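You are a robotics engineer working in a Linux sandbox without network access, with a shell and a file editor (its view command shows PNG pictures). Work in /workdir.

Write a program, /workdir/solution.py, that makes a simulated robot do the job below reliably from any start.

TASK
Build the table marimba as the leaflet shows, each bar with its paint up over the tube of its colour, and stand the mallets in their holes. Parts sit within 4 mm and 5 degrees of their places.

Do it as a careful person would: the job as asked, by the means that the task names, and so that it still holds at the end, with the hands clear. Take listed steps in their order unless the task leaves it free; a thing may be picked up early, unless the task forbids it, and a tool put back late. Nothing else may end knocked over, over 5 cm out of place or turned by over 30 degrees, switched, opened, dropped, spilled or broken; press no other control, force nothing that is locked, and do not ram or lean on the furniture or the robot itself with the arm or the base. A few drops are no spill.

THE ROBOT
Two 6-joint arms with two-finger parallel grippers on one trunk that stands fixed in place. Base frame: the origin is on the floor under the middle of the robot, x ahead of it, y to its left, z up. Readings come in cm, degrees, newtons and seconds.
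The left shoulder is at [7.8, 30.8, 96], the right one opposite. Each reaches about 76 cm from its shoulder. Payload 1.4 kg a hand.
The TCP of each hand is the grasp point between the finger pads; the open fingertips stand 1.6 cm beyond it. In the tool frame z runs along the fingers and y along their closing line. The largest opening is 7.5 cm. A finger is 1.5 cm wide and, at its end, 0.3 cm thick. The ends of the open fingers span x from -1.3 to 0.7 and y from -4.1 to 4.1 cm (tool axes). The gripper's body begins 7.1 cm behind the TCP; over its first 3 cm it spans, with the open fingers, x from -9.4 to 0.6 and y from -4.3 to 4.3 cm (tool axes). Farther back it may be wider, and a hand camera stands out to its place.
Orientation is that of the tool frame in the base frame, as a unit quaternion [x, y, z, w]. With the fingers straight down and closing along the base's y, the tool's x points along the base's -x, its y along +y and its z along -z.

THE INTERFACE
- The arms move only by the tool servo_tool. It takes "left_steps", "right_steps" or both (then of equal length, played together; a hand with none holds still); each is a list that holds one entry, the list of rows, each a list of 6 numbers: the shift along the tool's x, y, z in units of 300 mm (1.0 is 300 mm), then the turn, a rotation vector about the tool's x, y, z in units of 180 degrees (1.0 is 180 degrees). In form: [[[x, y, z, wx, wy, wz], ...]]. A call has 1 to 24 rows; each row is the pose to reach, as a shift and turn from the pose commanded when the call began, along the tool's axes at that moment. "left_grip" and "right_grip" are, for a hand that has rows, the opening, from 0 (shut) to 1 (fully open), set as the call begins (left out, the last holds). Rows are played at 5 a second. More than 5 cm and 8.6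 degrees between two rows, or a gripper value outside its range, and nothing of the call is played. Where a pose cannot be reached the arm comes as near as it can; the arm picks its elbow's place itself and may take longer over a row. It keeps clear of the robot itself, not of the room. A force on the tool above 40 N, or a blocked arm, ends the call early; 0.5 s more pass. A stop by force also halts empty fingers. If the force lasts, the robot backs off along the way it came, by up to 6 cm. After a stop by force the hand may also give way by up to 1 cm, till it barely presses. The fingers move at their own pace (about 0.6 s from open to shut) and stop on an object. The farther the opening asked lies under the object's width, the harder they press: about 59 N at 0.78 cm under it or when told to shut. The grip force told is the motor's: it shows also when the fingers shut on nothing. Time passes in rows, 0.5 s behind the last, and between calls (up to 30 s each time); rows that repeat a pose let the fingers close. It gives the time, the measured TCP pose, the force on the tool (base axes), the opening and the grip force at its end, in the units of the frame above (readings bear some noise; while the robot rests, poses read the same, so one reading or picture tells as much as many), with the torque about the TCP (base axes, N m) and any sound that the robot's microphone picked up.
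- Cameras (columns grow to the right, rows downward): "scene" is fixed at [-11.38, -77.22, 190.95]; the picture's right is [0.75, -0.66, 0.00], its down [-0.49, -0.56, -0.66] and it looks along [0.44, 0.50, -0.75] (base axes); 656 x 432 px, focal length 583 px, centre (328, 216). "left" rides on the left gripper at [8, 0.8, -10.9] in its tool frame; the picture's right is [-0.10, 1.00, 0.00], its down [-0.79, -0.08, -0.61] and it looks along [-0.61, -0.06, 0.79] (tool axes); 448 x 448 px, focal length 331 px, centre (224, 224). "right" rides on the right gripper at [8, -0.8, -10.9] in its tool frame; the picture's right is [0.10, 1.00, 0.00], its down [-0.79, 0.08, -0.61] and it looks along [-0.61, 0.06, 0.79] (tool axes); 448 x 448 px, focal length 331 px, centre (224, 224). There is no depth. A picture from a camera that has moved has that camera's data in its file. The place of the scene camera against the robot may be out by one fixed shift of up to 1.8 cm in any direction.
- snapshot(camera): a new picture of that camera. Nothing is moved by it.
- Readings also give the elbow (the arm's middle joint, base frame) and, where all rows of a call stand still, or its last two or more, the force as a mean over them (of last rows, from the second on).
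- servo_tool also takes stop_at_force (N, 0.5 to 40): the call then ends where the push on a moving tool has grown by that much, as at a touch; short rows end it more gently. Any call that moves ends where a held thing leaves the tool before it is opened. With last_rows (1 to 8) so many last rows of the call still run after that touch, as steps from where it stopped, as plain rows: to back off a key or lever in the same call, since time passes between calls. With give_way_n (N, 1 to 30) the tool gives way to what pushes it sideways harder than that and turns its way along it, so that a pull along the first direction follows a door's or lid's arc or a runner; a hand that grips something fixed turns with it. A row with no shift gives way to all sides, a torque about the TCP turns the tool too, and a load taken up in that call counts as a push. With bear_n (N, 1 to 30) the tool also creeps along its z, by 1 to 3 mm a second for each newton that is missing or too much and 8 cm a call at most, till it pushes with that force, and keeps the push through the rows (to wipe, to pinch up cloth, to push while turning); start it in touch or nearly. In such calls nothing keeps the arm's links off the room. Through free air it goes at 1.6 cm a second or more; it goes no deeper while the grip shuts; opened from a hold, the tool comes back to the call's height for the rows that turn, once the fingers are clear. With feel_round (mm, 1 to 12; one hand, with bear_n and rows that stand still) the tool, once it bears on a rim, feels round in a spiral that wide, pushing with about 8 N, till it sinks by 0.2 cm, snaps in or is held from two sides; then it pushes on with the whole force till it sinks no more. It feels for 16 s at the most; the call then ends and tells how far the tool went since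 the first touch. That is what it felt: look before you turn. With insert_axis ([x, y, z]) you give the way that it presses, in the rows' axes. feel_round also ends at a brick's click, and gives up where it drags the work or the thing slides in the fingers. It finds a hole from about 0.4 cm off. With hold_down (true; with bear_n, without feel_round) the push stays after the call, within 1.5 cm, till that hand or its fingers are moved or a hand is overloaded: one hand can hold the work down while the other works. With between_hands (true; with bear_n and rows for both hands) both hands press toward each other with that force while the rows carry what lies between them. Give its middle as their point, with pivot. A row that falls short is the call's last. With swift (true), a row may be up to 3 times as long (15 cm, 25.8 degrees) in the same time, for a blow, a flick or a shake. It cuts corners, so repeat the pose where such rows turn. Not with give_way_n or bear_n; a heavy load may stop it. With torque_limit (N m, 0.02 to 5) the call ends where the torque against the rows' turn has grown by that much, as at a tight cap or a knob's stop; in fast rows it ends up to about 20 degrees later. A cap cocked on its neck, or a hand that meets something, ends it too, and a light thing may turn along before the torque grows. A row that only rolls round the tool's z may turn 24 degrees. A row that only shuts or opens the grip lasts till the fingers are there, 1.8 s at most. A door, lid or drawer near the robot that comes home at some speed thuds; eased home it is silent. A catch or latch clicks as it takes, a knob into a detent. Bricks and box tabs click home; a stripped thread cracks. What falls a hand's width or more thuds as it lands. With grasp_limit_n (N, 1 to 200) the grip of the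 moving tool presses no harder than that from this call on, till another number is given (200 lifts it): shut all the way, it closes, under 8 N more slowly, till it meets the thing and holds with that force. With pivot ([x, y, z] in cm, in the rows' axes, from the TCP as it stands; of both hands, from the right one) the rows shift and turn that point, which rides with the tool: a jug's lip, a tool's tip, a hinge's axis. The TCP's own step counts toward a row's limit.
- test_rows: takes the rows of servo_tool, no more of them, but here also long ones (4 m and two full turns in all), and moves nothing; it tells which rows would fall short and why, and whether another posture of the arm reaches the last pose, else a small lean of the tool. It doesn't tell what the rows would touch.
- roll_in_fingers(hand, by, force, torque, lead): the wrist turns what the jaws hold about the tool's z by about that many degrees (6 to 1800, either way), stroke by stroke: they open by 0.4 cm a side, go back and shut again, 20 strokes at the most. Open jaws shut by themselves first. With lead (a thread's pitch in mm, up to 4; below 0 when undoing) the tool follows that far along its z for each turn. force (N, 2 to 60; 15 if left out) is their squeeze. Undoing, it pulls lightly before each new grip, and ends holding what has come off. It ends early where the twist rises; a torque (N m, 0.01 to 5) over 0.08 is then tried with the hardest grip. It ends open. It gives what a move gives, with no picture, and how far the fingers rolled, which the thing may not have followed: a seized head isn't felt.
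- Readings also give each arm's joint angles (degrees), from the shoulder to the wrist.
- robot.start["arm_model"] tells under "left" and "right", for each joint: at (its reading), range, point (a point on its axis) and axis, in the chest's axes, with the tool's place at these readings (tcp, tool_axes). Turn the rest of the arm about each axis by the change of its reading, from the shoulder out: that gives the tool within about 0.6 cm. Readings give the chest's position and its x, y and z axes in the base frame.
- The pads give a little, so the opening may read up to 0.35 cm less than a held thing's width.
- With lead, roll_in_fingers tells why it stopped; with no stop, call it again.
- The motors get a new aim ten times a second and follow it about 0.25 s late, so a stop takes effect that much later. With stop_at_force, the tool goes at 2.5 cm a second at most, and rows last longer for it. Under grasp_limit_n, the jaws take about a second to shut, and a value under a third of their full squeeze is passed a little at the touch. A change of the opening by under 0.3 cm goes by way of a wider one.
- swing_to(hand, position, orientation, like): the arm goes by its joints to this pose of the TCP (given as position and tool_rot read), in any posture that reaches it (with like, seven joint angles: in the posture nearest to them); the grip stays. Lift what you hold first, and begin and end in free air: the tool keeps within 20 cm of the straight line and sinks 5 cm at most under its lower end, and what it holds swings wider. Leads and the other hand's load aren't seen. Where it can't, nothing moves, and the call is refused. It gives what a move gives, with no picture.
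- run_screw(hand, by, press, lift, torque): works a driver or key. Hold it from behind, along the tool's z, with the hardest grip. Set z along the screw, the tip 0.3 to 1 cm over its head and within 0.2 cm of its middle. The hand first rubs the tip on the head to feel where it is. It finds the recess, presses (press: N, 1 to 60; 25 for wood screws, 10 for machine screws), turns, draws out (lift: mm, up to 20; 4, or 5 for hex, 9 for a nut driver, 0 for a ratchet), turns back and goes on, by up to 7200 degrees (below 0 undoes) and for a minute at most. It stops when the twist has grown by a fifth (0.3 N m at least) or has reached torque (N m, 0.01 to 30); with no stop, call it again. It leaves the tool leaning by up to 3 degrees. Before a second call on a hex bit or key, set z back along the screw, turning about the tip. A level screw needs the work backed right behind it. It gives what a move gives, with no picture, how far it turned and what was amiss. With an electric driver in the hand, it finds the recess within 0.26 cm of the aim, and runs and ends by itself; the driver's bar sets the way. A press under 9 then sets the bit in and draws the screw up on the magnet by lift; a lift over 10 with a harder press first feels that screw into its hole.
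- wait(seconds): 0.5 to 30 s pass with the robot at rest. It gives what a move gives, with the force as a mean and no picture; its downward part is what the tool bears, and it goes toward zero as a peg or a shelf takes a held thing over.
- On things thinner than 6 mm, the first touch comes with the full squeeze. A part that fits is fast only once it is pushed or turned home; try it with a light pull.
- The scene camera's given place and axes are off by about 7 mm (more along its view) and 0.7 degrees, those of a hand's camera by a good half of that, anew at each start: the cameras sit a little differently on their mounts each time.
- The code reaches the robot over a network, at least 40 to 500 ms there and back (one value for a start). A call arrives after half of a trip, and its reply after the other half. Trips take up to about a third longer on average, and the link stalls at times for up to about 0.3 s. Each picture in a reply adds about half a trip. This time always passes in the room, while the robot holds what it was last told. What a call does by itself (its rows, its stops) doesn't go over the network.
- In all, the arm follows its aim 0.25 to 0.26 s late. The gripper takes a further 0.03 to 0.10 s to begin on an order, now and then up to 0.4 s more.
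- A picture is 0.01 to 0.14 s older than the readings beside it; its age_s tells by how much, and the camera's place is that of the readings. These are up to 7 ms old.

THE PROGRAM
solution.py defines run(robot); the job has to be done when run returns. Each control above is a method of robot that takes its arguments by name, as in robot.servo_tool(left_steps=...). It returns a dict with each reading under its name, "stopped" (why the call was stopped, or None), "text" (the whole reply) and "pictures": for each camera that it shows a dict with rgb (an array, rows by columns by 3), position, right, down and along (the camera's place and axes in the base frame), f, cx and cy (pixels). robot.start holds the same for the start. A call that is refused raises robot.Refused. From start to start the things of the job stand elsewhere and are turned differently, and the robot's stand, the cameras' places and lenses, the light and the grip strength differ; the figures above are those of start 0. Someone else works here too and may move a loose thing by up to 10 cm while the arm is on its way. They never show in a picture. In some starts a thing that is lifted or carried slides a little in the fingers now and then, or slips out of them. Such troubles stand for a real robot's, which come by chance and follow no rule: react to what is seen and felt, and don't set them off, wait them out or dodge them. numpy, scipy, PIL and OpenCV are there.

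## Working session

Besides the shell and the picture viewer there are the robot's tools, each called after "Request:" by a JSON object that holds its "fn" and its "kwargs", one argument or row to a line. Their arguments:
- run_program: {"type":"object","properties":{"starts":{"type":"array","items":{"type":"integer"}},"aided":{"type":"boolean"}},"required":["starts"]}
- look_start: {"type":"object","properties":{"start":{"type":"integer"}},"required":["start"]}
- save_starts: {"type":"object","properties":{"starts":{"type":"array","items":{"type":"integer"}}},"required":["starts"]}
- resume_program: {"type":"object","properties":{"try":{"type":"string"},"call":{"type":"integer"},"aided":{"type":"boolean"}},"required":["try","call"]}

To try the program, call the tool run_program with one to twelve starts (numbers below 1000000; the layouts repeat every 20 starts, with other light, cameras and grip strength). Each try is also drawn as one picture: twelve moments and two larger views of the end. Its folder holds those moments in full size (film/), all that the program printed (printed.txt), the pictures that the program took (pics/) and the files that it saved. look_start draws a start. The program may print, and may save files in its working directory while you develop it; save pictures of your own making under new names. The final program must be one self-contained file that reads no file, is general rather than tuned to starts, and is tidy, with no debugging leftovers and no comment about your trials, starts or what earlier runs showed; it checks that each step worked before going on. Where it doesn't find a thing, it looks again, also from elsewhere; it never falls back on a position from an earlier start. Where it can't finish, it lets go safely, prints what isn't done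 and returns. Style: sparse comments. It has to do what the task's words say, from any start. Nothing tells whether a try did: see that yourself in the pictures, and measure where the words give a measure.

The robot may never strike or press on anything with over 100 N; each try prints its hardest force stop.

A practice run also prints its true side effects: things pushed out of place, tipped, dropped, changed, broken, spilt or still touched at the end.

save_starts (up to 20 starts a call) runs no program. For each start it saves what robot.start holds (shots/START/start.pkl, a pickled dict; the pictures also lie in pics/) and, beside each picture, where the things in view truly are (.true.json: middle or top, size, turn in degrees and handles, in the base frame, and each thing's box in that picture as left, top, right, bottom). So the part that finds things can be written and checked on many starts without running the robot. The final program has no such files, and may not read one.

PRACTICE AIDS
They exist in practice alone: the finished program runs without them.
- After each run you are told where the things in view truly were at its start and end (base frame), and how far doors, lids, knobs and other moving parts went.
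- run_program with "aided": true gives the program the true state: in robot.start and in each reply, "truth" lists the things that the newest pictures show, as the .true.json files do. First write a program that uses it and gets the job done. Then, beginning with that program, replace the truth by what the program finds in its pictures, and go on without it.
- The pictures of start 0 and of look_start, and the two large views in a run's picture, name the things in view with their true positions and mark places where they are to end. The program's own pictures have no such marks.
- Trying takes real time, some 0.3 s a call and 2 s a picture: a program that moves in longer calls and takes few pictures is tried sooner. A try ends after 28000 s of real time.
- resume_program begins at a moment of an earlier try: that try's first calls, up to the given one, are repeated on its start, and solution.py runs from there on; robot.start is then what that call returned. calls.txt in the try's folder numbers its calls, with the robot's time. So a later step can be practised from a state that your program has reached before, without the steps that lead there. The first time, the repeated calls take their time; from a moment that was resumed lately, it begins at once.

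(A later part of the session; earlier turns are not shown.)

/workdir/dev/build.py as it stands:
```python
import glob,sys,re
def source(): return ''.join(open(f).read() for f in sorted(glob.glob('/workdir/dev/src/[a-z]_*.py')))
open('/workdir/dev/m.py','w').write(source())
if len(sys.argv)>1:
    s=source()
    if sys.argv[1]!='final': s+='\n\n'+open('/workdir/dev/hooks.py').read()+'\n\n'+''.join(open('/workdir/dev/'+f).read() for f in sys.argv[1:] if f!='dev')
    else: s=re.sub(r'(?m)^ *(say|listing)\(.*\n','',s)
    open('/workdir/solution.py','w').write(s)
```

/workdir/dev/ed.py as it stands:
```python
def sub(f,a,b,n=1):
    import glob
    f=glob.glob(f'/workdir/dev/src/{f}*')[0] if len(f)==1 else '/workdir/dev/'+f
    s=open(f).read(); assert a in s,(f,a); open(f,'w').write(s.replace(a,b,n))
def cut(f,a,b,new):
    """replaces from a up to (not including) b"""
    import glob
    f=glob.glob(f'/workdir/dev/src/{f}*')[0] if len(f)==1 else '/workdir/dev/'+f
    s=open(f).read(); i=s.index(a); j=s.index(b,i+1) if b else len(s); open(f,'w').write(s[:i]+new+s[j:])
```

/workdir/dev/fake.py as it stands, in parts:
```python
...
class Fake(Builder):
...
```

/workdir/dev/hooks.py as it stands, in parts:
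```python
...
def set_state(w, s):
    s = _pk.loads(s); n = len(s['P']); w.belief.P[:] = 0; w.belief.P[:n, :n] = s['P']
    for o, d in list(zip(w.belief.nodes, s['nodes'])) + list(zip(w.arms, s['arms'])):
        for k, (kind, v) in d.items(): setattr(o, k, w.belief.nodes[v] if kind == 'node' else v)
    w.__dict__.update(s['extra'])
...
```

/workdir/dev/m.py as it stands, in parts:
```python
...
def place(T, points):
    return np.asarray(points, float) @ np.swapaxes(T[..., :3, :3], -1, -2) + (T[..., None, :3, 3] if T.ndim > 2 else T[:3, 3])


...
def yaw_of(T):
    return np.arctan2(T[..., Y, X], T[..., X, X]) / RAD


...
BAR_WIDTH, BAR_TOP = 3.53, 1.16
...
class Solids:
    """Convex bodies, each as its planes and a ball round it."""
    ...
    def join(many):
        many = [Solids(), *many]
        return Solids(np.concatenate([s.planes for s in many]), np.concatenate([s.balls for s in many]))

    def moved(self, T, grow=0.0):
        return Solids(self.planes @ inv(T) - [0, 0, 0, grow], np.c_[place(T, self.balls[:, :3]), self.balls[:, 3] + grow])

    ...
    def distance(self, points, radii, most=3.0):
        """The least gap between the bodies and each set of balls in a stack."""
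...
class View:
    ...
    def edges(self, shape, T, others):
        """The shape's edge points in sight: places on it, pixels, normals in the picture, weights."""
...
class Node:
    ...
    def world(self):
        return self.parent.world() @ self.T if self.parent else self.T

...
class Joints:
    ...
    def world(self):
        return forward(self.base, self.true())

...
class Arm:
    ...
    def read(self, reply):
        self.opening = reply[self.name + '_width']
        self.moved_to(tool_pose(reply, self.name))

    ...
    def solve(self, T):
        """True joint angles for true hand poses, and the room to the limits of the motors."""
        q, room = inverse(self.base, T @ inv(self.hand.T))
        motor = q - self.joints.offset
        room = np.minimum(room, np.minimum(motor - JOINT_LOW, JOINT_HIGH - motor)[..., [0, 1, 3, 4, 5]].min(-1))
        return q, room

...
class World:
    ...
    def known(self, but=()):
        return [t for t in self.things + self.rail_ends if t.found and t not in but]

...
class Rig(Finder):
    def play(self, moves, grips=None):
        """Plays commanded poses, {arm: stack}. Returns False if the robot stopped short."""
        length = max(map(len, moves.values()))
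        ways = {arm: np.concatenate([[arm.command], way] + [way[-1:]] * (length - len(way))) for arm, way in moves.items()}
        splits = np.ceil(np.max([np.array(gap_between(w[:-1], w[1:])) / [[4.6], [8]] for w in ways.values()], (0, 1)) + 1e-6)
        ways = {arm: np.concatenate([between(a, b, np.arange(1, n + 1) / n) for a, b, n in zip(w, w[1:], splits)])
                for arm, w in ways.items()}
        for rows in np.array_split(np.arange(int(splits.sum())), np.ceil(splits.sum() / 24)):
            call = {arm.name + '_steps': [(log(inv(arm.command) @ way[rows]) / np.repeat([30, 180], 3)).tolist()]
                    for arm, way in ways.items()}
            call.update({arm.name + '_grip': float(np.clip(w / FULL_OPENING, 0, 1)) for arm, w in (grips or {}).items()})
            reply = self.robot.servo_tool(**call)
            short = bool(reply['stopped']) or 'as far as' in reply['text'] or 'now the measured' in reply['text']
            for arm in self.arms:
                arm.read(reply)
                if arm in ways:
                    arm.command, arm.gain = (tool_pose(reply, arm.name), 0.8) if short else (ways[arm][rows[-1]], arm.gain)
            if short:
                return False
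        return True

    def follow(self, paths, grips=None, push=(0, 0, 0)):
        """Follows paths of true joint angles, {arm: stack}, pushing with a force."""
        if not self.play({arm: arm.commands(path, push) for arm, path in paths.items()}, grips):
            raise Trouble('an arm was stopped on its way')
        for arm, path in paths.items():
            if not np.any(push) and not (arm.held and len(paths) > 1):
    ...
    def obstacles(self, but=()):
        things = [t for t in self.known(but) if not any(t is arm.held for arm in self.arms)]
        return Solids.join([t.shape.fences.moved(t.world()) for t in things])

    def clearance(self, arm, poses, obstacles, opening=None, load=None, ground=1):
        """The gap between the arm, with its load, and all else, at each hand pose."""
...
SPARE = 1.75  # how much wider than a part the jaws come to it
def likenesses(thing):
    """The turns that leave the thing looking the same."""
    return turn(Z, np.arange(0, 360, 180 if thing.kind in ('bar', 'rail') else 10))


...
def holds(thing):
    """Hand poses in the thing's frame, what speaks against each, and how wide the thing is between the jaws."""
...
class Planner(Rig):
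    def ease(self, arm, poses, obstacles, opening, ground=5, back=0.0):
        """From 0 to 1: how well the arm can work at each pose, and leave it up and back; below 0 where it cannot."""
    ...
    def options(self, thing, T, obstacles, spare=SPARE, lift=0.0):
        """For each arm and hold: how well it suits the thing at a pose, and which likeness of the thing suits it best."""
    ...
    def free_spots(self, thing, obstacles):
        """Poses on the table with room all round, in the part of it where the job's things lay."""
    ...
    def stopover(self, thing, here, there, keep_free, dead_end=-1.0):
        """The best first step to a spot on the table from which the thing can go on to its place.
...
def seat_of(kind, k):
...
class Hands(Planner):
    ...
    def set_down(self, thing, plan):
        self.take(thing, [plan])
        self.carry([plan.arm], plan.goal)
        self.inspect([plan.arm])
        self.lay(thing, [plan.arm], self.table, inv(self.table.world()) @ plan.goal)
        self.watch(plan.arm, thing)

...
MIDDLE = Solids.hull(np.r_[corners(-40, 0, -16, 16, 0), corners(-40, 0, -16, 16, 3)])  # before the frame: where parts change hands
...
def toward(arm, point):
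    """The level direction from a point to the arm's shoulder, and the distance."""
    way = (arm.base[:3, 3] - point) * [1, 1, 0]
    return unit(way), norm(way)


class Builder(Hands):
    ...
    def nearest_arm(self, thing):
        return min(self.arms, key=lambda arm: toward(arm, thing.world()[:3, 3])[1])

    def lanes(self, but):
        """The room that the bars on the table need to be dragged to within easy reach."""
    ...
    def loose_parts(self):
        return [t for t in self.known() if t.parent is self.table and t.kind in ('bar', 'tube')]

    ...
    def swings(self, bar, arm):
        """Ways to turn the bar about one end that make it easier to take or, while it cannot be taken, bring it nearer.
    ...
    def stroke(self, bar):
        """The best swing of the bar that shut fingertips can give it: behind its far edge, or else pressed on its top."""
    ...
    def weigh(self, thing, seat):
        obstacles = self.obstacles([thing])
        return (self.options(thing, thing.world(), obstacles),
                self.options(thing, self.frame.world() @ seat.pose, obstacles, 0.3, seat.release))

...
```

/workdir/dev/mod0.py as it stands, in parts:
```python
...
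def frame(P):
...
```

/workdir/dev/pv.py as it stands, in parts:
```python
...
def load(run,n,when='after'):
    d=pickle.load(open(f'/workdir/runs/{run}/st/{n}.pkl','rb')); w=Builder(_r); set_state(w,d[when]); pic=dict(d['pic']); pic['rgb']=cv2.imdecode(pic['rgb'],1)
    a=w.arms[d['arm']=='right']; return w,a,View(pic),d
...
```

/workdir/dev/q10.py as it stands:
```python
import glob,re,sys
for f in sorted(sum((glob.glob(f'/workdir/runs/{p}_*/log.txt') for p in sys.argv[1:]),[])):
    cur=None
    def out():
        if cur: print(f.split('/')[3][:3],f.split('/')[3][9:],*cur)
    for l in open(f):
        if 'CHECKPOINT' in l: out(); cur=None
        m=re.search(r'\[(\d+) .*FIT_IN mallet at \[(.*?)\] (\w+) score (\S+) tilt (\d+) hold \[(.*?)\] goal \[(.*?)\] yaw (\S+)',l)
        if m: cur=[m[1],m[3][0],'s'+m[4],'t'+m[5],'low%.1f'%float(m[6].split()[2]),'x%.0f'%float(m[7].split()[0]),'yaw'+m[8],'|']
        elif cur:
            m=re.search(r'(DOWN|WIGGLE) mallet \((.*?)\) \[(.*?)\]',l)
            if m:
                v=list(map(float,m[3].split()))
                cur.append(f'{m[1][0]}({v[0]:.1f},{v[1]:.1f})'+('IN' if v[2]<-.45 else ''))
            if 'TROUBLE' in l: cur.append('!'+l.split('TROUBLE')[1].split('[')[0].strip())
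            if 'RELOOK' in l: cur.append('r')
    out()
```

View /workdir/runs/033_start154/film.png

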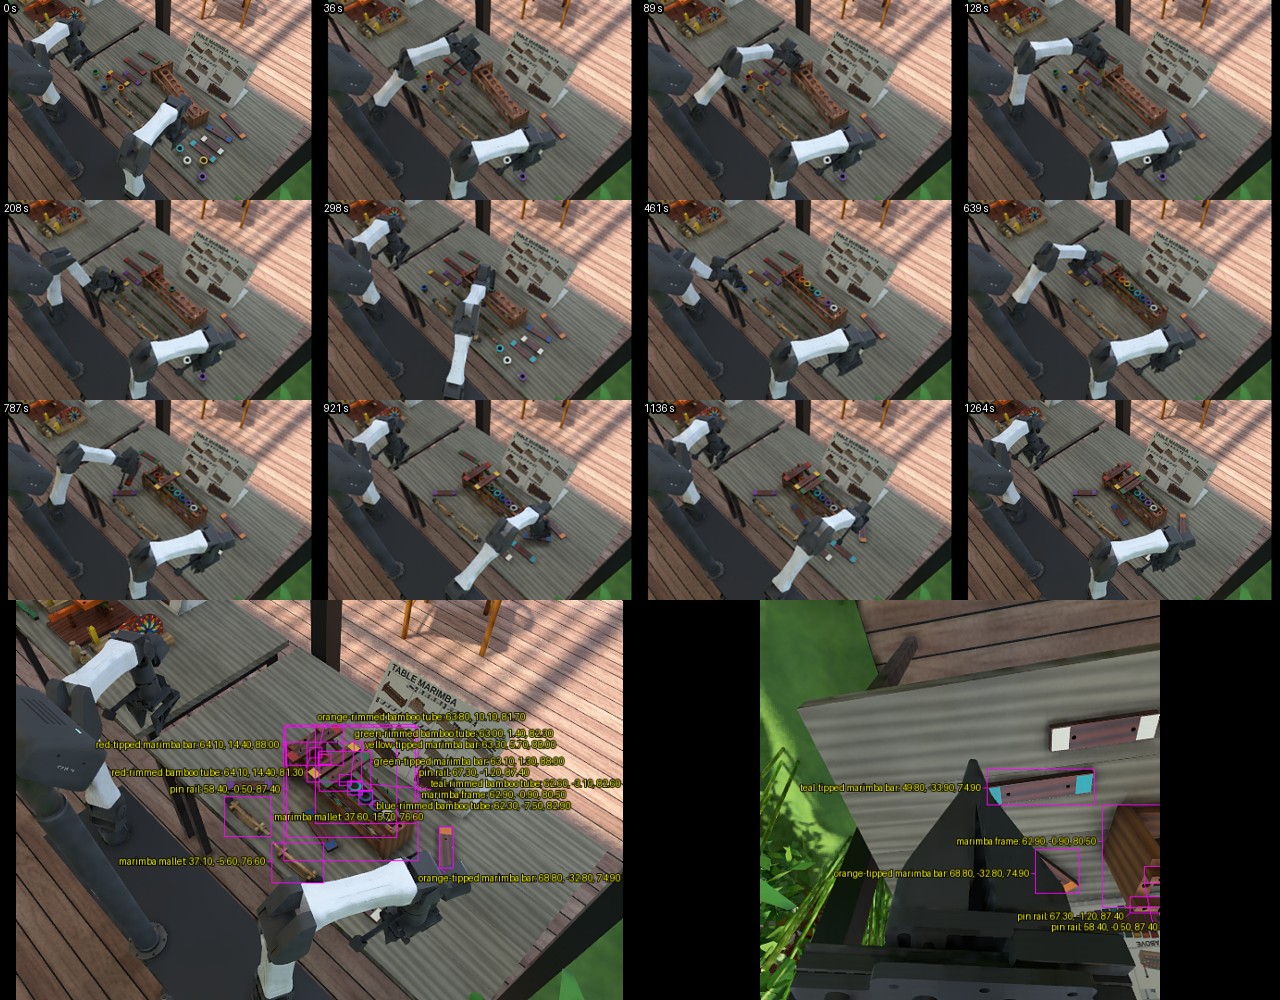

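```bash
cd /workdir/dev; cat fk2.py; cat fake.py | head -80; sed -n 575,592p ../runs/033_start154/log.txt | cut -c1-250; sed -n 645,653p ../runs/033_start154/log.txt | cut -c1-250
```

```text
"""fk2.py RUN CALL: the job's logic from a checkpoint on a kinematic stand-in"""
exec(open('/workdir/dev/fake.py').read().split("if __name__=='__main__':\n    for k in [int")[0])
import pickle
run_,n=sys.argv[1],sys.argv[2]
w=Fake(_r); set_state(w,pickle.load(open(f'/workdir/runs/{run_}/ck/{n}.pkl','rb')))
t0=time.time()
try: w.work(); end=[t.name for s in w.steps() for _,t in w.open_seats(s)] or 'ok'
except Exception as e:
    import traceback; end=repr(e); traceback.print_exc()
print('\n'.join(' '.join(l.split())[:170] for l in LOG[:45])); print(end, time.time()-t0)
"""fake.py K..: the job's logic on a kinematic stand-in"""
exec(open('/workdir/dev/off.py').read().split("if __name__=='__main__':\n    print")[0])
LOG=[]
def say(*a):
    s=' '.join(map(str,a))
    if s.split()[0] in ('FIT_IN','SET_DOWN','DRAG','TROUBLE','RECOVER'): LOG.append(s)
def checkpoint(*a): pass
Joints.PLAY=0
class Fake(Builder):
    def follow(self,paths,grips=None,push=None):
        for a,p in paths.items(): a.joints.q=p[-1].copy()
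        if grips: self.grip(grips,False)
    def grip(self,grips,still=True):
        for a,g in grips.items(): a.opening=self.width-.1 if g==0 and still and self.load else g
    def look(self,arm,wanted=()):
        for t in wanted: t.found=True
        for t in self.known(): t.match=1
        return self.known()
    def expect_frame(self,seen): pass
    def look_over(self): pass
    def lower(self,arms,seat,heights,pace,press=0,offsets=(0,0)): Builder.lower(self,arms,seat,heights-.3*bool(press),pace,0,offsets)
    def drag(self,bar,s):
        if s.push[2]<-3: s=s._replace(passes=s.passes[:2])
        Builder.drag(self,bar,s)
def filled(k,seed=0):
    w=world_of(k,Fake); rng=np.random.default_rng(k+seed); fx,fy=w.frame.T[:2,3]
    for i,ref,dx in ((4,None,-12.5),(2,None,-12.5),(7,4,6.6),(5,4,13.2),(6,2,6.6),(0,2,13.2)):
        if not w.bars[i].found:
            x,y=(fx+dx,fy+35*(1 if i==2 else -1)) if ref is None else w.bars[ref].T[:2,3]+[dx,rng.uniform(-3,3)]
            w.bars[i].set_on(w.table,shift(x,y)@turn(Z,90+rng.uniform(-5,5)),0,0)
    for t in w.tubes:
        if not t.found: t.set_on(w.frame,seat_of('tube',t.number).pose,0,0)
    w.region=ConvexHull(np.concatenate([place(t.world(),t.shape.skin)[:,:2] for t in w.known()]+[[[fx-27,fy-50],[fx-27,fy+50]]])).equations
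    return w
if __name__=='__main__':
    for k in [int(x) for x in sys.argv[1:] if x[0]!='-']:
        w=filled(k); LOG.clear(); t0=time.time(); end='ok'
        try:
            w.draw_in()
            if '-a' not in sys.argv:
                for t in w.tubes+w.rails: t.set_on(w.frame,seat_of(t.kind,t.number).pose,0,0)
            if '-m' in sys.argv:
                for t in w.bars: t.set_on(w.frame,seat_of(t.kind,t.number).pose,0,0)
            w.work(); end=[t.name for s in w.steps() for _,t in w.open_seats(s)] or 'ok'
        except Exception as e: end=repr(e)
        if '-v' in sys.argv: print('\n'.join(' '.join(l.split())[:190] for l in LOG[:45]))
        short=lambda l:{'FIT_IN':'+','SET_DOWN':'>','DRAG':'~','TROUBLE':'!','RECOVER':'R'}[l.split()[0]]+(l.split()+[''])[1][:3]+(l.split('score ')[1][1:3] if 'score' in l and l[0]!='D' else '')
        print(k,f'{time.time()-t0:.0f}s',end,' '.join(map(short,LOG[:45])),flush=True)
[463 t=954] DRAG orange bar at [ 73.59 -36.45  74.04] yaw 78 score 0.11 n 7 push -1.3 tilt 49 q [-12.  79.  29.  24. -10. -69.] -> [ 69.28 -33.22] -152
[465 t=970] mv right n=42 to [ 73.89 -43.75  79.64] err [ 0.05 -0.2  -0.  ] dq [-0.14  0.6  -1.34  0.91 -0.03  0.07] last [ 0.    0.91 -0.46 -0.45 -0.   -0.  ] F [-3.1  0.   0.8] w 0.0 
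[466 t=970] PIC 187 right at [ 74.   -43.91  79.65] corr [ 0.05 -0.    0.01 -0.02 -0.01  0.  ] 0.1s +orange bar 124 e0.75 c1.0/1.0/6 s0
[467 t=972] mv right n=5 to [ 73.8  -43.78  77.39] err [ 0.05 -0.01  0.04] dq [-0.01 -0.04  0.14 -0.34  0.08  0.16] last [-0.01  0.32  0.13 -0.41  0.08 -0.02] F [-0.4 -0.5  0.9] w 0.0 
[468 t=972] PIC 188 right at [ 73.9  -43.81  77.48] corr [ 0.01  0.01  0.01 -0.08  0.    0.08] 0.1s +orange bar 138 e0.74 c-0.1/-1.0/8 s0
[469 t=975] mv right n=4 to [ 73.8  -43.78  75.99] err [ 0.08 -0.02  0.07] dq [-0.01  0.23 -0.61  0.35 -0.   -0.08] last [ 0.    0.37 -0.07 -0.24  0.   -0.  ] F [-0.8  1.   1.2] w 0.0 
[470 t=977] mv right n=2 to [ 73.8  -43.78  75.99] err [ 0.04  0.02 -0.02] dq [-0.01  0.24 -0.51  0.32  0.14  0.07] last [ 0.   -0.11  0.31 -0.18  0.    0.04] F [-0.1 -0.3  0.8] w 0.0 
[471 t=979] mv right n=4 to [ 71.83 -43.63  75.99] err [0.18 0.17 0.08] dq [ 0.17  0.17 -0.34 -0.12  0.01  0.1 ] last [-0.06 -1.22  2.56 -1.36  0.01  0.02] F [3.  0.8 0.3] w 0.0 
[472 t=981] mv right n=4 to [ 69.92 -43.18  75.97] err [0.36 0.07 0.19] dq [ 0.05  0.34 -0.63 -0.42  0.29 -0.03] last [-0.03 -0.97  2.07 -1.04 -0.   -0.03] F [2.2 0.1 0.7] w 0.0 
[473 t=983] mv right n=4 to [ 68.09 -42.46  75.96] err [ 0.24 -0.1   0.26] dq [-0.02 -0.02  0.02 -0.86 -0.08 -0.01] last [ 0.06 -0.86  1.83 -0.82 -0.11 -0.04] F [ 2.3 -0.5  0.9] w 0.0 
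[474 t=985] mv right n=4 to [ 66.38 -41.48  75.95] err [ 0.37 -0.26  0.36] dq [-0.09  0.09 -0.18 -1.11 -0.25  0.03] last [ 0.15 -0.68  1.48 -0.61 -0.09 -0.1 ] F [ 1.5 -0.2  0.5] w 0.0 
[475 t=987] mv right n=4 to [ 64.83 -40.27  75.94] err [ 0.28 -0.18  0.36] dq [-0.07 -0.08  0.14 -1.18 -0.19 -0.12] last [ 0.24 -0.6   1.31 -0.44 -0.11 -0.16] F [ 0.7 -1.5  0.9] w 0.0 
[476 t=989] mv right n=4 to [ 63.48 -38.84  75.93] err [ 0.36 -0.28  0.34] dq [-0.15  0.09 -0.35 -0.7  -0.22 -0.11] last [ 0.31 -0.47  1.05 -0.31 -0.18 -0.18] F [ 2.7 -0.3  0.1] w 0.0 
[477 t=991] mv right n=6 to [ 63.48 -38.84  79.93] err [0.17 0.24 0.02] dq [ 0.19  0.19 -0.28 -0.11  0.25  0.21] last [ 0.   -1.16 -0.08  1.23  0.    0.  ] F [-0.8 -0.4 -1. ] w 0.0 
[477 t=991] SEARCH orange bar
[478 t=997] mv right n=22 to [ 59.59 -33.16  83.27] err [ 0.08  0.1  -0.13] dq [ 0.1   0.26 -0.14 -0.13  0.02 -0.06] last [ 0.    0.43  0.63 -1.06  0.    0.  ] F [-0.3  0.8  0.7] w 0.0 
[479 t=997] PIC 189 right at [ 59.63 -32.99  83.31] corr [-0.03  0.02 -0.13  0.   -0.12  0.04] 0.2s +frame 67 e0.94 c0.0/0.0/0 s0 | -rail 8 e0.88 c-0.4/-0.4/1 s1 | ?+orange bar 213 e0.87 c1.0/0.9/16 s1
[479 t=997] CHECKPOINT 479 advance
[525 t=1101] CHECKPOINT 525 advance
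[525 t=1101] TROUBLE no way to mount the orange bar
[525 t=1101] RECOVER 
[527 t=1114] mv left n=4 to [56.96  1.35 96.09] err [ 0.08 -0.06  0.15] dq [-0.01 -0.18  0.18 -0.4   0.04  0.17] last [ 0.    0.35 -2.02  1.67  0.   -0.  ] F [-2.   0.9 -0.5] w 5.39 
[527 t=1114] SEARCH orange bar
[528 t=1119] mv left n=21 to [ 30.06  42.   100.06] err [-0.09 -0.02  0.26] dq [ 0.08 -0.7   0.12 -0.03 -0.07 -0.02] last [ 0.67 -0.46  0.52  0.4  -0.21 -0.37] F [1.5 0.7 1. ] w 5.39 
[529 t=1124] mv right n=16 to [ 59.11 -33.1   83.34] err [-0.01  0.05 -0.06] dq [-0.07  0.28 -0.48  0.54  0.39 -0.04] last [ 0.3   0.52 -0.21 -0.73  0.01 -0.13] F [-2.2  1.   0.1] w 0.0 
[530 t=1124] PIC 203 right at [ 59.04 -33.    83.48] corr [ 0.01  0.01 -0.13  0.   -0.07  0.  ] 0.1s +frame 70 e0.89 c0.0/0.0/0 s0 | +orange bar 205 e0.85 c0.9/0.8/15 s0 | -rail 15 e0.87 c0.0/0.0/0 s1
[530 t=1124] CHECKPOINT 530 advance
```

```bash
cd /workdir/dev; cat > q14.py <<'EOF'
exec(open('/workdir/dev/fake.py').read().split("if __name__=='__main__':\n    for k in [int")[0])
import pickle
w=Fake(_r); set_state(w,pickle.load(open(f'/workdir/runs/033_start154/ck/525.pkl','rb')))
for t in w.known():
    if t.parent is w.table: print(t.name,t.world()[:3,3],round(yaw_of(t.world())))
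bar=w.bars[1]; seat=seat_of('bar',1)
here,there=w.weigh(bar,seat)
print('here',here.ease.max(1),'there',there.ease.max(1))
arm=w.nearest_arm(bar); print(arm.name, arm.joints.offset, toward(arm,bar.world()[:3,3]))
for poses,side,worth in w.swings(bar,arm): print('swing',len(poses),side,poses[-1,:2,3],round(yaw_of(poses[-1])),round(worth,2), w.options(bar,poses[-1],w.obstacles(w.loose_parts())).ease.max())
s=w.stroke(bar); print(s.score,s.arm)
taken=w.lanes(bar)
p=w.stopover(bar,here,there,taken); print(p.score)
# why no ease
grips,_,widths=holds(bar); poses=(bar.world()@likenesses(bar))[:,None]@grips
for k in range(2):
    room=arm.solve(poses[k])[1]; gaps=w.clearance(arm,poses[k],w.obstacles([bar]),BAR_WIDTH+SPARE,ground=5)
    print(k,np.round(room.reshape(11,-1),0)); print(np.round(gaps.reshape(11,-1),1))
EOF
python q14.py
```

```text
frame [62.98 -1.27 74.08] -5
orange bar [ 68.77 -33.23  74.11] 38
teal bar [ 49.82 -34.35  74.12] 91
blue bar [50.02 -2.08 74.11] -105
purple bar [46.02 24.18 74.15] 135
white bar [ 41.94 -26.04  74.13] 90
mallet [37.24 -5.82 76.42] 94
mallet [37.83 15.5  76.43] 91
rest [37.24 -5.9  74.05] 93
rest [37.85 15.58 74.01] 91
here [-14.51   0.95] there [ 0.35 -1.26]
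right [-0.21  0.32  0.16  0.01 -0.51  1.02] (array([-1.  ,  0.05,  0.  ]), np.float64(62.85471544778616))
0 None
-0.7031099943351049
0 [[-64. -59. -54. -49. -45. -40.]
 [-56. -51. -46. -41. -37. -32.]
 [-48. -43. -38. -34. -29. -25.]
 [-39. -35. -30. -26. -21. -17.]
 [-31. -27. -22. -18. -14.  -9.]
 [-23. -19. -15. -10.  -6.  -2.]
 [-16. -11.  -7.  -3.   1.   5.]
 [ -8.  -4.   0.   4.   8.  12.]
 [ -1.   3.   7.  11.  15.  19.]
 [  6.  10.  14.  18.  22.  25.]
 [ 13.  17.  21.  24.  28.  32.]]
[[ 0.9  1.   1.   1.   1.   1. ]
 [ 1.   1.   1.   1.   1.   1. ]
 [ 0.9  1.   1.   1.   1.   1. ]
 [ 0.9  1.   1.   1.   1.   1. ]
 [ 0.9  1.   1.   1.   1.   1. ]
 [ 0.9  1.   1.   1.   1.   1. ]
 [ 0.9  1.   1.   1.   1.   1. ]
 [ 0.9  1.   1.   1.   1.   1. ]
 [ 0.9  1.   1.   1.   1.   1. ]
 [ 0.9  1.   1.   1.   1.   1. ]
 [-0.7 -0.7 -0.7 -0.7 -0.7 -0.6]]
1 [[ -30.  -35.  -40.  -44.  -49.  -54.]
 [ -38.  -43.  -48.  -53.  -57.  -62.]
 [ -46.  -51.  -56.  -61.  -66.  -71.]
 [ -55.  -59.  -64.  -69.  -74.  -79.]
 [ -63.  -68.  -73.  -78.  -83.  -88.]
 [ -71.  -76.  -81.  -86.  -91.  -96.]
 [ -79.  -84.  -89.  -95. -100. -105.]
 [ -88.  -93.  -98. -103. -108. -113.]
 [ -96. -101. -106. -111. -116. -122.]
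 [-103. -109. -114. -119. -124. -130.]
 [-111. -116. -122. -127. -132. -137.]]
[[ 0.9  0.9  0.9  0.9  0.9  0.9]
 [ 0.9  0.9  0.9  0.9  0.9  0.9]
 [ 0.9  0.9  0.9  0.9  0.9  0.9]
 [ 0.9  0.9  0.9  0.9  0.9  0.9]
 [ 0.9  0.9  0.9  0.9  0.9  0.9]
 [ 0.9  0.9  0.9  0.9  0.9  0.9]
 [ 0.9  0.9  0.9  0.9  0.9  0.9]
 [ 1.   0.9  0.9  0.9  0.9  0.8]
 [ 1.   0.9  0.9  0.9  0.8  0.4]
 [ 1.   0.9  0.9  0.9  0.4 -0. ]
 [-0.9 -0.9 -0.9 -0.9 -0.9 -0.9]]
```

```bash
cd /workdir/dev; cat >> q14.py <<'EOF'
print('-----')
middle=MIDDLE.moved(w.frame.world())
for part in w.loose_parts():
    d=middle.distance(place(part.world(), part.shape.edges[::2, 0])[None], 0)[0]
    h,t=w.weigh(part,seat_of(part.kind,part.number))
    print(part.name,round(d,1),'here',h.ease.max(1),'there',t.ease.max(1))
    if d<.8 and part is not bar:
        taken=Solids.join([w.lanes(part),middle])
        print('  spots',len(w.free_spots(part,Solids.join([w.obstacles([part]),taken]))), len(w.free_spots(part,Solids.join([w.obstacles([part]),middle]))), w.stopover(part,h,t,taken,.5).score, w.stopover(part,h,t,middle,.5).score)
print('orange spots',len(w.free_spots(bar,Solids.join([w.obstacles([bar]),w.lanes(bar)]))), len(w.free_spots(bar,w.obstacles([bar]))))
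for de in (-1,.3):
    for tk in (w.lanes(bar),Solids()):
        p=w.stopover(bar,here,there,tk,de); print(de,p.score,p.goal is not None and (p.goal[:2,3],yaw_of(p.goal)))
print(w.region)
EOF
python q14.py | sed -n '/-----/,$p'
```

```text
-----
orange bar 3.0 here [-14.51   0.95] there [ 0.35 -1.26]
teal bar 3.0 here [-3.12  0.95] there [0.33 0.37]
blue bar -1.2 here [-0.09  0.96] there [0.34 0.97]
  spots 502 507 -0.7475812281775374 0.7699911061081067
purple bar 2.0 here [ 0.98 -5.48] there [-0.79  0.98]
white bar 3.0 here [0.57 0.95] there [-2.37  0.98]
orange spots 388 394
-1 -0.7031099943351049 (array([50., 44.]), np.float64(-180.0))
-1 0.26275533918817295 (array([44.,  6.]), np.float64(90.0))
0.3 0.2590844017457343 (array([ 60., -34.]), np.float64(59.99999999999999))
0.3 0.26275533918817295 (array([44.,  6.]), np.float64(90.0))
[[  1.    -0.05 -78.44]
 [  0.98  -0.2  -81.17]
 [  1.     0.07 -81.83]
 [ -1.    -0.02  35.17]
 [ -0.86  -0.52   8.23]
 [ -0.01  -1.   -44.67]
 [ -1.     0.04  35.09]
 [ -1.     0.05  34.86]
 [ -0.97   0.25  26.86]
 [ -0.12   0.99 -43.39]
 [  0.12   0.99 -53.5 ]
 [ -0.48  -0.88 -21.46]
 [ -0.3   -0.95 -31.65]
 [ -0.92   0.39  18.32]
 [ -0.6    0.8  -14.18]
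 [ -0.67   0.74  -8.17]]
```

```bash
cd /workdir/dev; cat > e_.py <<'EOF'
from ed import *
sub('i', """            return True
        if plan.score > least:
            self.set_down(thing, plan)
""", """            return True
        for dead_end in (-1, 0.3):  # with nothing else left, the lanes are given up, and then any new spot will do
            if stuck and self.setbacks and plan.score <= 0:
                plan = self.stopover(thing, here, there, Solids.join(keep_free), dead_end)
        if plan.score > least:
            self.set_down(thing, plan)
""")
EOF
python e_.py; python build.py; python fk2.py 033_start154 525 & python q10.py 033 | cut -c1-330; wait
```

```text
033 142 691 r s0.94 t64 low-2.2 x63 yaw13 | D(-0.3,0.1)IN
033 142 738 l s0.67 t84 low-2.9 x61 yaw-27 | D(-0.1,0.1)IN
033 144 757 l s0.90 t89 low-3.0 x61 yaw-54 | D(-0.1,0.2) W(-0.1,0.2)IN
033 144 785 r s0.46 t94 low-3.6 x65 yaw87 | D(-0.1,-0.3) W(-0.1,-0.1)IN
033 148 677 l s1.04 t69 low-2.8 x58 yaw-11 | D(-0.2,-0.0)IN
033 148 705 l s0.83 t64 low-2.8 x57 yaw9 | D(0.1,-0.3) W(-0.2,0.0)IN
033 151 693 l s0.82 t64 low-2.5 x65 yaw-16 | D(-0.2,0.0)IN
033 151 719 r s0.42 t64 low-2.8 x60 yaw24 | D(-0.2,-0.1)IN
033 156 683 r s0.68 t89 low-2.4 x62 yaw34 | D(-0.1,-0.1)IN
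033 156 713 l s0.48 t89 low-3.6 x59 yaw-66 | D(-0.0,0.1)IN
033 157 716 l s0.81 t89 low-3.0 x62 yaw-53 | D(-0.1,0.2)IN
033 157 742 r s0.36 t94 low-3.0 x67 yaw78 | D(-0.1,-0.2)IN
033 158 660 r s0.63 t84 low-2.3 x62 yaw33 | D(-0.2,-0.1) W(-0.3,-0.1)IN
033 158 690 l s0.43 t94 low-3.0 x60 yaw-76 | D(0.0,0.1)IN
033 165 743 l s0.98 t79 low-2.9 x63 yaw-23 | D(-0.0,0.1) W(-0.3,0.2)IN
033 165 771 l s0.80 t64 low-2.2 x61 yaw-33 | D(-0.2,0.3)IN
033 167 695 r s0.82 t64 low-2.5 x62 yaw12 | D(-0.0,0.0) W(0.1,0.0)IN
033 167 723 l s0.69 t64 low-2.2 x67 yaw-7 | D(-0.3,-0.2)IN
033 170 698 l s0.86 t64 low-2.8 x64 yaw-16 | D(-0.2,-0.0)IN
033 170 726 l s0.81 t89 low-2.4 x60 yaw14 | D(-0.2,-0.3) W(0.0,-0.3) D(-0.1,-0.1)IN
033 175 732 r s0.82 t64 low-2.5 x67 yaw16 | D(-0.2,-0.3) W(0.1,-0.0) D(-0.4,-0.0) W(-0.2,-0.1) D(0.1,0.0) W(0.2,0.0) D(-0.4,-0.3) W(-0.4,-0.2) D(-0.1,-0.5) W(-0.1,-0.3) D(-0.2,0.0) W(-0.1,0.1) D(0.2,-0.0) W(0.5,-0.0) D(-0.8,-0.2) W(-0.6,-0.2) !the mallet does not go in
033 175 848 r s0.94 t69 low-2.8 x67 yaw17 | D(-0.2,-0.1) W(0.0,-0.1) D(-0.2,-0.1) W(-0.1,-0.1) D(0.0,-0.1) W(0.2,-0.1) D(-0.5,-0.1) W(-0.2,-0.2) D(-0.1,-0.4) W(0.1,-0.3) D(-0.2,0.1) W(-0.1,0.2)IN
033 175 926 l s0.80 t64 low-2.2 x63 yaw-14 | D(-0.2,0.1)IN
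TROUBLE no way to mount the orange bar
RECOVER
SET_DOWN blue bar at [50.02 -2.08 74.11] yaw -105 right score 0.77 tilt 35 hold [ 2.5 -0. 1.83] goal [ 58. -32. 74.12] yaw -105
SET_DOWN orange bar at [ 68.77 -33.23 74.11] yaw 38 right score 0.27 tilt 45 hold [-5. 0. 1.72] goal [48. -2. 74.12] yaw 90
FIT_IN orange bar at [47.92 -2.25 74.12] left score 0.32 tilt 45 hold [0. 0. 1.72] goal [63.95 9.68 87.14] yaw 175
FIT_IN white bar at [ 41.94 -26.04 74.13] right score 0.99 tilt 35 hold [0. 0. 1.83] goal [ 61.64 -16.62 87.13] yaw -5
FIT_IN blue bar at [ 57.81 -32.18 74.12] right score 0.90 tilt 45 hold [0. 0. 1.72] goal [62.41 -7.86 87.13] yaw 175
SET_DOWN teal bar at [ 49.82 -34.35 74.12] yaw 91 right score 0.28 tilt 25 hold [0. 0. 1.88] goal [ 52. -30. 74.12] yaw 165
FIT_IN teal bar at [ 51.74 -30.31 74.12] right score 0.31 tilt 40 hold [ 3.75 -0. 1.78] goal [62.8 -3.47 87.13] yaw 175
SET_DOWN purple bar at [46.02 24.18 74.15] yaw 135 left score 0.40 tilt 25 hold [ 1.25 -0. 1.88] goal [48. 16. 74.12] yaw -135
FIT_IN purple bar at [48.07 15.78 74.12] right score 0.45 tilt 35 hold [ 1.25 -0. 1.83] goal [ 62.03 -12.24 87.13] yaw 175
FIT_IN mallet at [37.83 15.5 76.43] left score 0.94 tilt 64 hold [-0.45 0. -2.78] goal [64.74 18.64 90.71] yaw -15
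SET_DOWN mallet at [37.24 -5.82 76.42] yaw 94 left score 0.54 tilt 94 hold [-1.15 0. -3.08] goal [44. -4. 75.01] yaw -60
FIT_IN mallet at [44.04 -4.19 75.01] right score 0.59 tilt 89 hold [-1.15 0. -2.38] goal [ 61.24 -21.21 90.7 ] yaw 55
ok 73.11750984191895
```

```bash
cd /workdir/dev; grep -n "FIT_IN mallet\|DOWN mallet\|WIGGLE mallet\|hover\|TROUBLE\|RESULT mallet\|DEEP" ../runs/033_start175/log.txt | awk -F'[][]' '{split($2,a," "); if (a[1]>740) print}' | cut -c1-200 | head -90
```

```text
899:[749 t=1493]   hover 1.0 [-0.04  0.15  4.82]
902:[751 t=1495]   hover 0.65 [-0.09 -0.18  4.56]
905:[753 t=1497]   hover 0.45 [0.   0.18 4.5 ]
908:[755 t=1499]   hover 0.45 [0.03 0.04 4.3 ]
912:[758 t=1503]   DOWN mallet (-0.18, -0.04) [-0.17 -0.26 -0.04] [array([-0.2,  0. ,  2.8])]
915:[760 t=1508]   WIGGLE mallet (-0.18, -0.04) [ 0.15 -0.03 -0.04] [array([ 0.5, -0.4,  0.8])]
918:[762 t=1510]   hover 1.0 [ 0.1  -0.14  5.23]
921:[764 t=1513]   hover 0.65 [0.16 0.14 4.77]
924:[766 t=1515]   hover 0.45 [-0.1   0.14  4.25]
927:[768 t=1517]   hover 0.45 [ 0.15 -0.05  4.52]
931:[771 t=1521]   DOWN mallet (-0.32, -0.07) [-0.38 -0.03 -0.09] [array([-0.1,  0.1,  2.2])]
934:[773 t=1526]   WIGGLE mallet (-0.32, -0.07) [-0.25 -0.08 -0.07] [array([0.6, 0.2, 1.5])]
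937:[775 t=1529]   hover 1.0 [-0.06 -0.    5.01]
940:[777 t=1531]   hover 0.65 [ 0.11 -0.04  5.17]
944:[780 t=1536]   DOWN mallet (0.07, 0.02) [ 0.07  0.02 -0.09] [array([-2.1,  0.1,  0.3])]
947:[782 t=1540]   WIGGLE mallet (0.07, 0.02) [ 0.23  0.04 -0.08] [array([ 1.9, -0.5,  0.6])]
950:[784 t=1543]   hover 1.0 [-0.04  0.1   5.22]
953:[786 t=1546]   hover 0.65 [-0.13 -0.03  4.46]
957:[789 t=1550]   DOWN mallet (-0.52, -0.12) [-0.44 -0.29 -0.08] [array([-1.5, -0.7,  2.5])]
960:[791 t=1554]   WIGGLE mallet (-0.52, -0.12) [-0.38 -0.16 -0.07] [array([-0.5, -0.5,  1.9])]
963:[793 t=1557]   hover 1.0 [-0.07 -0.01  4.89]
966:[795 t=1559]   hover 0.65 [0.2  0.02 5.22]
969:[797 t=1562]   hover 0.45 [-0.11 -0.08  4.1 ]
973:[800 t=1565]   DOWN mallet (-0.12, -0.28) [-0.14 -0.49 -0.07] [array([-0.4, -0.1,  2.4])]
976:[802 t=1570]   WIGGLE mallet (-0.12, -0.28) [-0.11 -0.35 -0.06] [array([ 1.2, -0.7,  1. ])]
979:[804 t=1573]   hover 1.0 [-0.14  0.07  4.88]
982:[806 t=1575]   hover 0.65 [-0.05 -0.04  4.68]
986:[809 t=1579]   DOWN mallet (-0.23, 0.2) [-0.23  0.04 -0.08] [array([-0.6,  0.2,  2.4])]
989:[811 t=1584]   WIGGLE mallet (-0.23, 0.2) [-0.12  0.08 -0.08] [array([0.7, 0.4, 2.9])]
992:[813 t=1586]   hover 1.0 [-0.24  0.01  4.87]
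995:[815 t=1588]   hover 0.65 [ 0.   -0.23  4.82]
998:[817 t=1591]   hover 0.45 [-0.21 -0.08  4.27]
1001:[819 t=1593]   hover 0.45 [-0.18 -0.03  4.26]
1005:[822 t=1597]   DOWN mallet (0.31, 0.07) [ 0.25 -0.02 -0.09] [array([ 0.2, -0.1,  2.7])]
1008:[824 t=1602]   WIGGLE mallet (0.31, 0.07) [ 0.49 -0.02 -0.06] [array([ 0.3, -0.8,  2.6])]
1011:[826 t=1604]   hover 1.0 [0.09 0.03 5.1 ]
1014:[828 t=1606]   hover 0.65 [0.01 0.02 4.77]
1018:[831 t=1611]   DOWN mallet (-0.76, -0.18) [-0.75 -0.18 -0.06] [array([-2. , -0.6,  2.8])]
1021:[833 t=1616]   WIGGLE mallet (-0.76, -0.18) [-0.62 -0.2  -0.05] [array([-0.4, -1. ,  1.5])]
1022:[833 t=1616] TROUBLE the mallet does not go in ['fit_in:1640', 'insert:1584']
1040:[848 t=1656] FIT_IN mallet at [ 37.3  -17.37  77.04] right score 0.94 tilt 69 hold [-0.47  0.   -2.82] goal [ 67.48 -19.28  91.  ] yaw 17
1055:[864 t=1692]   hover 1.0 [-0.04  0.11  4.75]
1058:[866 t=1694]   hover 0.65 [ 0.01 -0.08  4.66]
1062:[869 t=1698]   DOWN mallet (-0.18, -0.04) [-0.21 -0.12 -0.06] [array([0.5, 0.2, 1.6])]
1065:[871 t=1703]   WIGGLE mallet (-0.18, -0.04) [ 0.04 -0.06 -0.04] [array([ 0.7, -0.4,  1.2])]
1068:[873 t=1706]   hover 1.0 [0.14 0.16 5.42]
1071:[875 t=1708]   hover 0.65 [ 0.08 -0.05  4.98]
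1075:[878 t=1712]   DOWN mallet (-0.32, -0.07) [-0.23 -0.11 -0.06] [array([-1.5, -0.4,  1.3])]
1078:[880 t=1717]   WIGGLE mallet (-0.32, -0.07) [-0.11 -0.14 -0.05] [array([ 0.2, -1. ,  0.5])]
1081:[882 t=1720]   hover 1.0 [-0.04  0.15  4.91]
1084:[884 t=1722]   hover 0.65 [-0.04  0.06  4.8 ]
1088:[887 t=1726]   DOWN mallet (0.07, 0.02) [ 0.02 -0.07 -0.06] [array([-0.5,  0.5,  2.1])]
1091:[889 t=1731]   WIGGLE mallet (0.07, 0.02) [ 0.24 -0.1  -0.04] [array([ 0.4, -0.5,  1.5])]
1094:[891 t=1733]   hover 1.0 [0.01 0.11 5.04]
1097:[893 t=1735]   hover 0.65 [-0.11 -0.17  4.83]
1100:[895 t=1738]   hover 0.45 [-0.4  -0.09  4.02]
1103:[897 t=1740]   hover 0.45 [-0.37  0.12  3.98]
1107:[900 t=1744]   DOWN mallet (-0.52, -0.12) [-0.54 -0.13 -0.03] [array([-1.3,  0.2,  1.5])]
1110:[902 t=1748]   WIGGLE mallet (-0.52, -0.12) [-0.17 -0.16  0.  ] [array([ 0.5, -0.3,  2.3])]
1113:[904 t=1751]   hover 1.0 [-0.04  0.13  4.98]
1116:[906 t=1753]   hover 0.65 [-0.05 -0.02  4.88]
1120:[909 t=1757]   DOWN mallet (-0.12, -0.28) [-0.05 -0.42 -0.01] [array([-1.2, -0.8,  2.2])]
1123:[911 t=1762]   WIGGLE mallet (-0.12, -0.28) [ 0.1  -0.34  0.  ] [array([ 1.1, -0.4,  2. ])]
1126:[913 t=1764]   hover 1.0 [-0.04  0.15  4.84]
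1129:[915 t=1766]   hover 0.65 [-0.16 -0.13  4.52]
1132:[917 t=1768]   hover 0.45 [-0.11 -0.03  4.26]
1136:[920 t=1772]   DOWN mallet (-0.23, 0.2) [-0.18  0.15 -0.19] [array([1.1, 0.8, 0.7])]
1139:[922 t=1777]   WIGGLE mallet (-0.23, 0.2) [-0.12  0.19 -0.73] [array([ 4.3,  1.3, -0.6])]
1141:[923 t=1780]   DEEP [0.1  0.22 1.  ] [array([-2.5, -0.6,  2.3])]
1144:[926 t=1784] RESULT mallet [ 0.02 -0.1  -0.02  1.26  0.07 -0.01]
1146:[926 t=1784] FIT_IN mallet at [36.6  12.79 76.75] left score 0.80 tilt 64 hold [-0.45  0.   -2.18] goal [62.94 20.48 91.05] yaw -14
1162:[943 t=1826]   hover 1.0 [ 0.15 -0.01  5.12]
1165:[945 t=1828]   hover 0.65 [0.04 0.1  4.53]
1169:[948 t=1833]   DOWN mallet (-0.17, 0.07) [-0.17  0.13 -0.6 ] [array([1. , 0.5, 0.1])]
1171:[949 t=1836]   DEEP [-0.02  0.11 -0.09] [array([-0.2, -0.9,  1.7])]
1174:[952 t=1840] RESULT mallet [ 0.02  0.03 -0.03  0.13  0.46  0.  ]
```

```bash
cd /workdir/dev; cat q10.py; cat q11.py; python q11.py 033 | tail -n 12
```

```text
import glob,re,sys
for f in sorted(sum((glob.glob(f'/workdir/runs/{p}_*/log.txt') for p in sys.argv[1:]),[])):
    cur=None
    def out():
        if cur: print(f.split('/')[3][:3],f.split('/')[3][9:],*cur)
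    for l in open(f):
        if 'CHECKPOINT' in l: out(); cur=None
        m=re.search(r'\[(\d+) .*FIT_IN mallet at \[(.*?)\] (\w+) score (\S+) tilt (\d+) hold \[(.*?)\] goal \[(.*?)\] yaw (\S+)',l)
        if m: cur=[m[1],m[3][0],'s'+m[4],'t'+m[5],'low%.1f'%float(m[6].split()[2]),'x%.0f'%float(m[7].split()[0]),'yaw'+m[8],'|']
        elif cur:
            m=re.search(r'(DOWN|WIGGLE) mallet \((.*?)\) \[(.*?)\]',l)
            if m:
                v=list(map(float,m[3].split()))
                cur.append(f'{m[1][0]}({v[0]:.1f},{v[1]:.1f})'+('IN' if v[2]<-.45 else ''))
            if 'TROUBLE' in l: cur.append('!'+l.split('TROUBLE')[1].split('[')[0].strip())
            if 'RELOOK' in l: cur.append('r')
    out()
import glob,re,sys,numpy as np,collections
np.set_printoptions(precision=2,suppress=True)
S=collections.defaultdict(list)
for f in sorted(sum((glob.glob(f'/workdir/runs/{p}_*/log.txt') for p in sys.argv[1:]),[])):
    for l in open(f):
        m=re.search(r'FIT_IN (?:\w+ )?(tube|bar|mallet|rail) at .*? (left|right) score .* yaw (\S+)',l)
        if m: kind,arm,yaw=m[1],m[2],float(m[3]); first=True
        m=re.search(r'hover \S+ \[(.*?)\]',l)
        if m: hv=np.array(m[1].split(),float).reshape(-1,3).mean(0)
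        m=re.search(r'(DOWN|WIGGLE) .*?\((.*?)\) \[(.*?)\]',l)
        if m:
            a=np.array(m[2].split(','),float); v=np.array(m[3].split(),float).reshape(-1,3); ok=v[:,2].max()<-.45; v=v.mean(0)
            if kind=='mallet' and abs(yaw)>40: k='mallet side'+arm[0]
            else: k=kind+' '+arm[0]
            if m[1]=='DOWN': S[k,'hover-aim'].append(hv[:2]-a)
            if ok: S[k,'in'].append(v[:2])
            elif m[1]=='DOWN': S[k,'fail-aim'].append(v[:2]-a)
            else: S[k,'wfail-aim'].append(v[:2]-a)
for k in sorted(S): v=np.array(S[k]); print(k,len(v),v.mean(0),v.std(0))
('mallet sider', 'hover-aim') 2 [-0.02  0.14] [0.08 0.02]
('mallet sider', 'in') 2 [-0.08 -0.16] [0.   0.04]
('rail l', 'fail-aim') 17 [ 0.01 -0.01] [0.04 0.05]
('rail l', 'hover-aim') 25 [-0.01 -0.05] [0.07 0.05]
('rail l', 'in') 24 [ 0.02 -0.02] [0.04 0.02]
('rail l', 'wfail-aim') 1 [-0.06 -0.04] [0. 0.]
('tube l', 'fail-aim') 6 [-0.   -0.01] [0.06 0.04]
('tube l', 'hover-aim') 50 [ 0.   -0.01] [0.1  0.08]
('tube l', 'in') 50 [-0.02 -0.01] [0.03 0.04]
('tube r', 'fail-aim') 18 [ 0.   -0.02] [0.08 0.09]
('tube r', 'hover-aim') 46 [ 0.01 -0.01] [0.09 0.08]
('tube r', 'in') 46 [-0.03  0.01] [0.05 0.06]
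```

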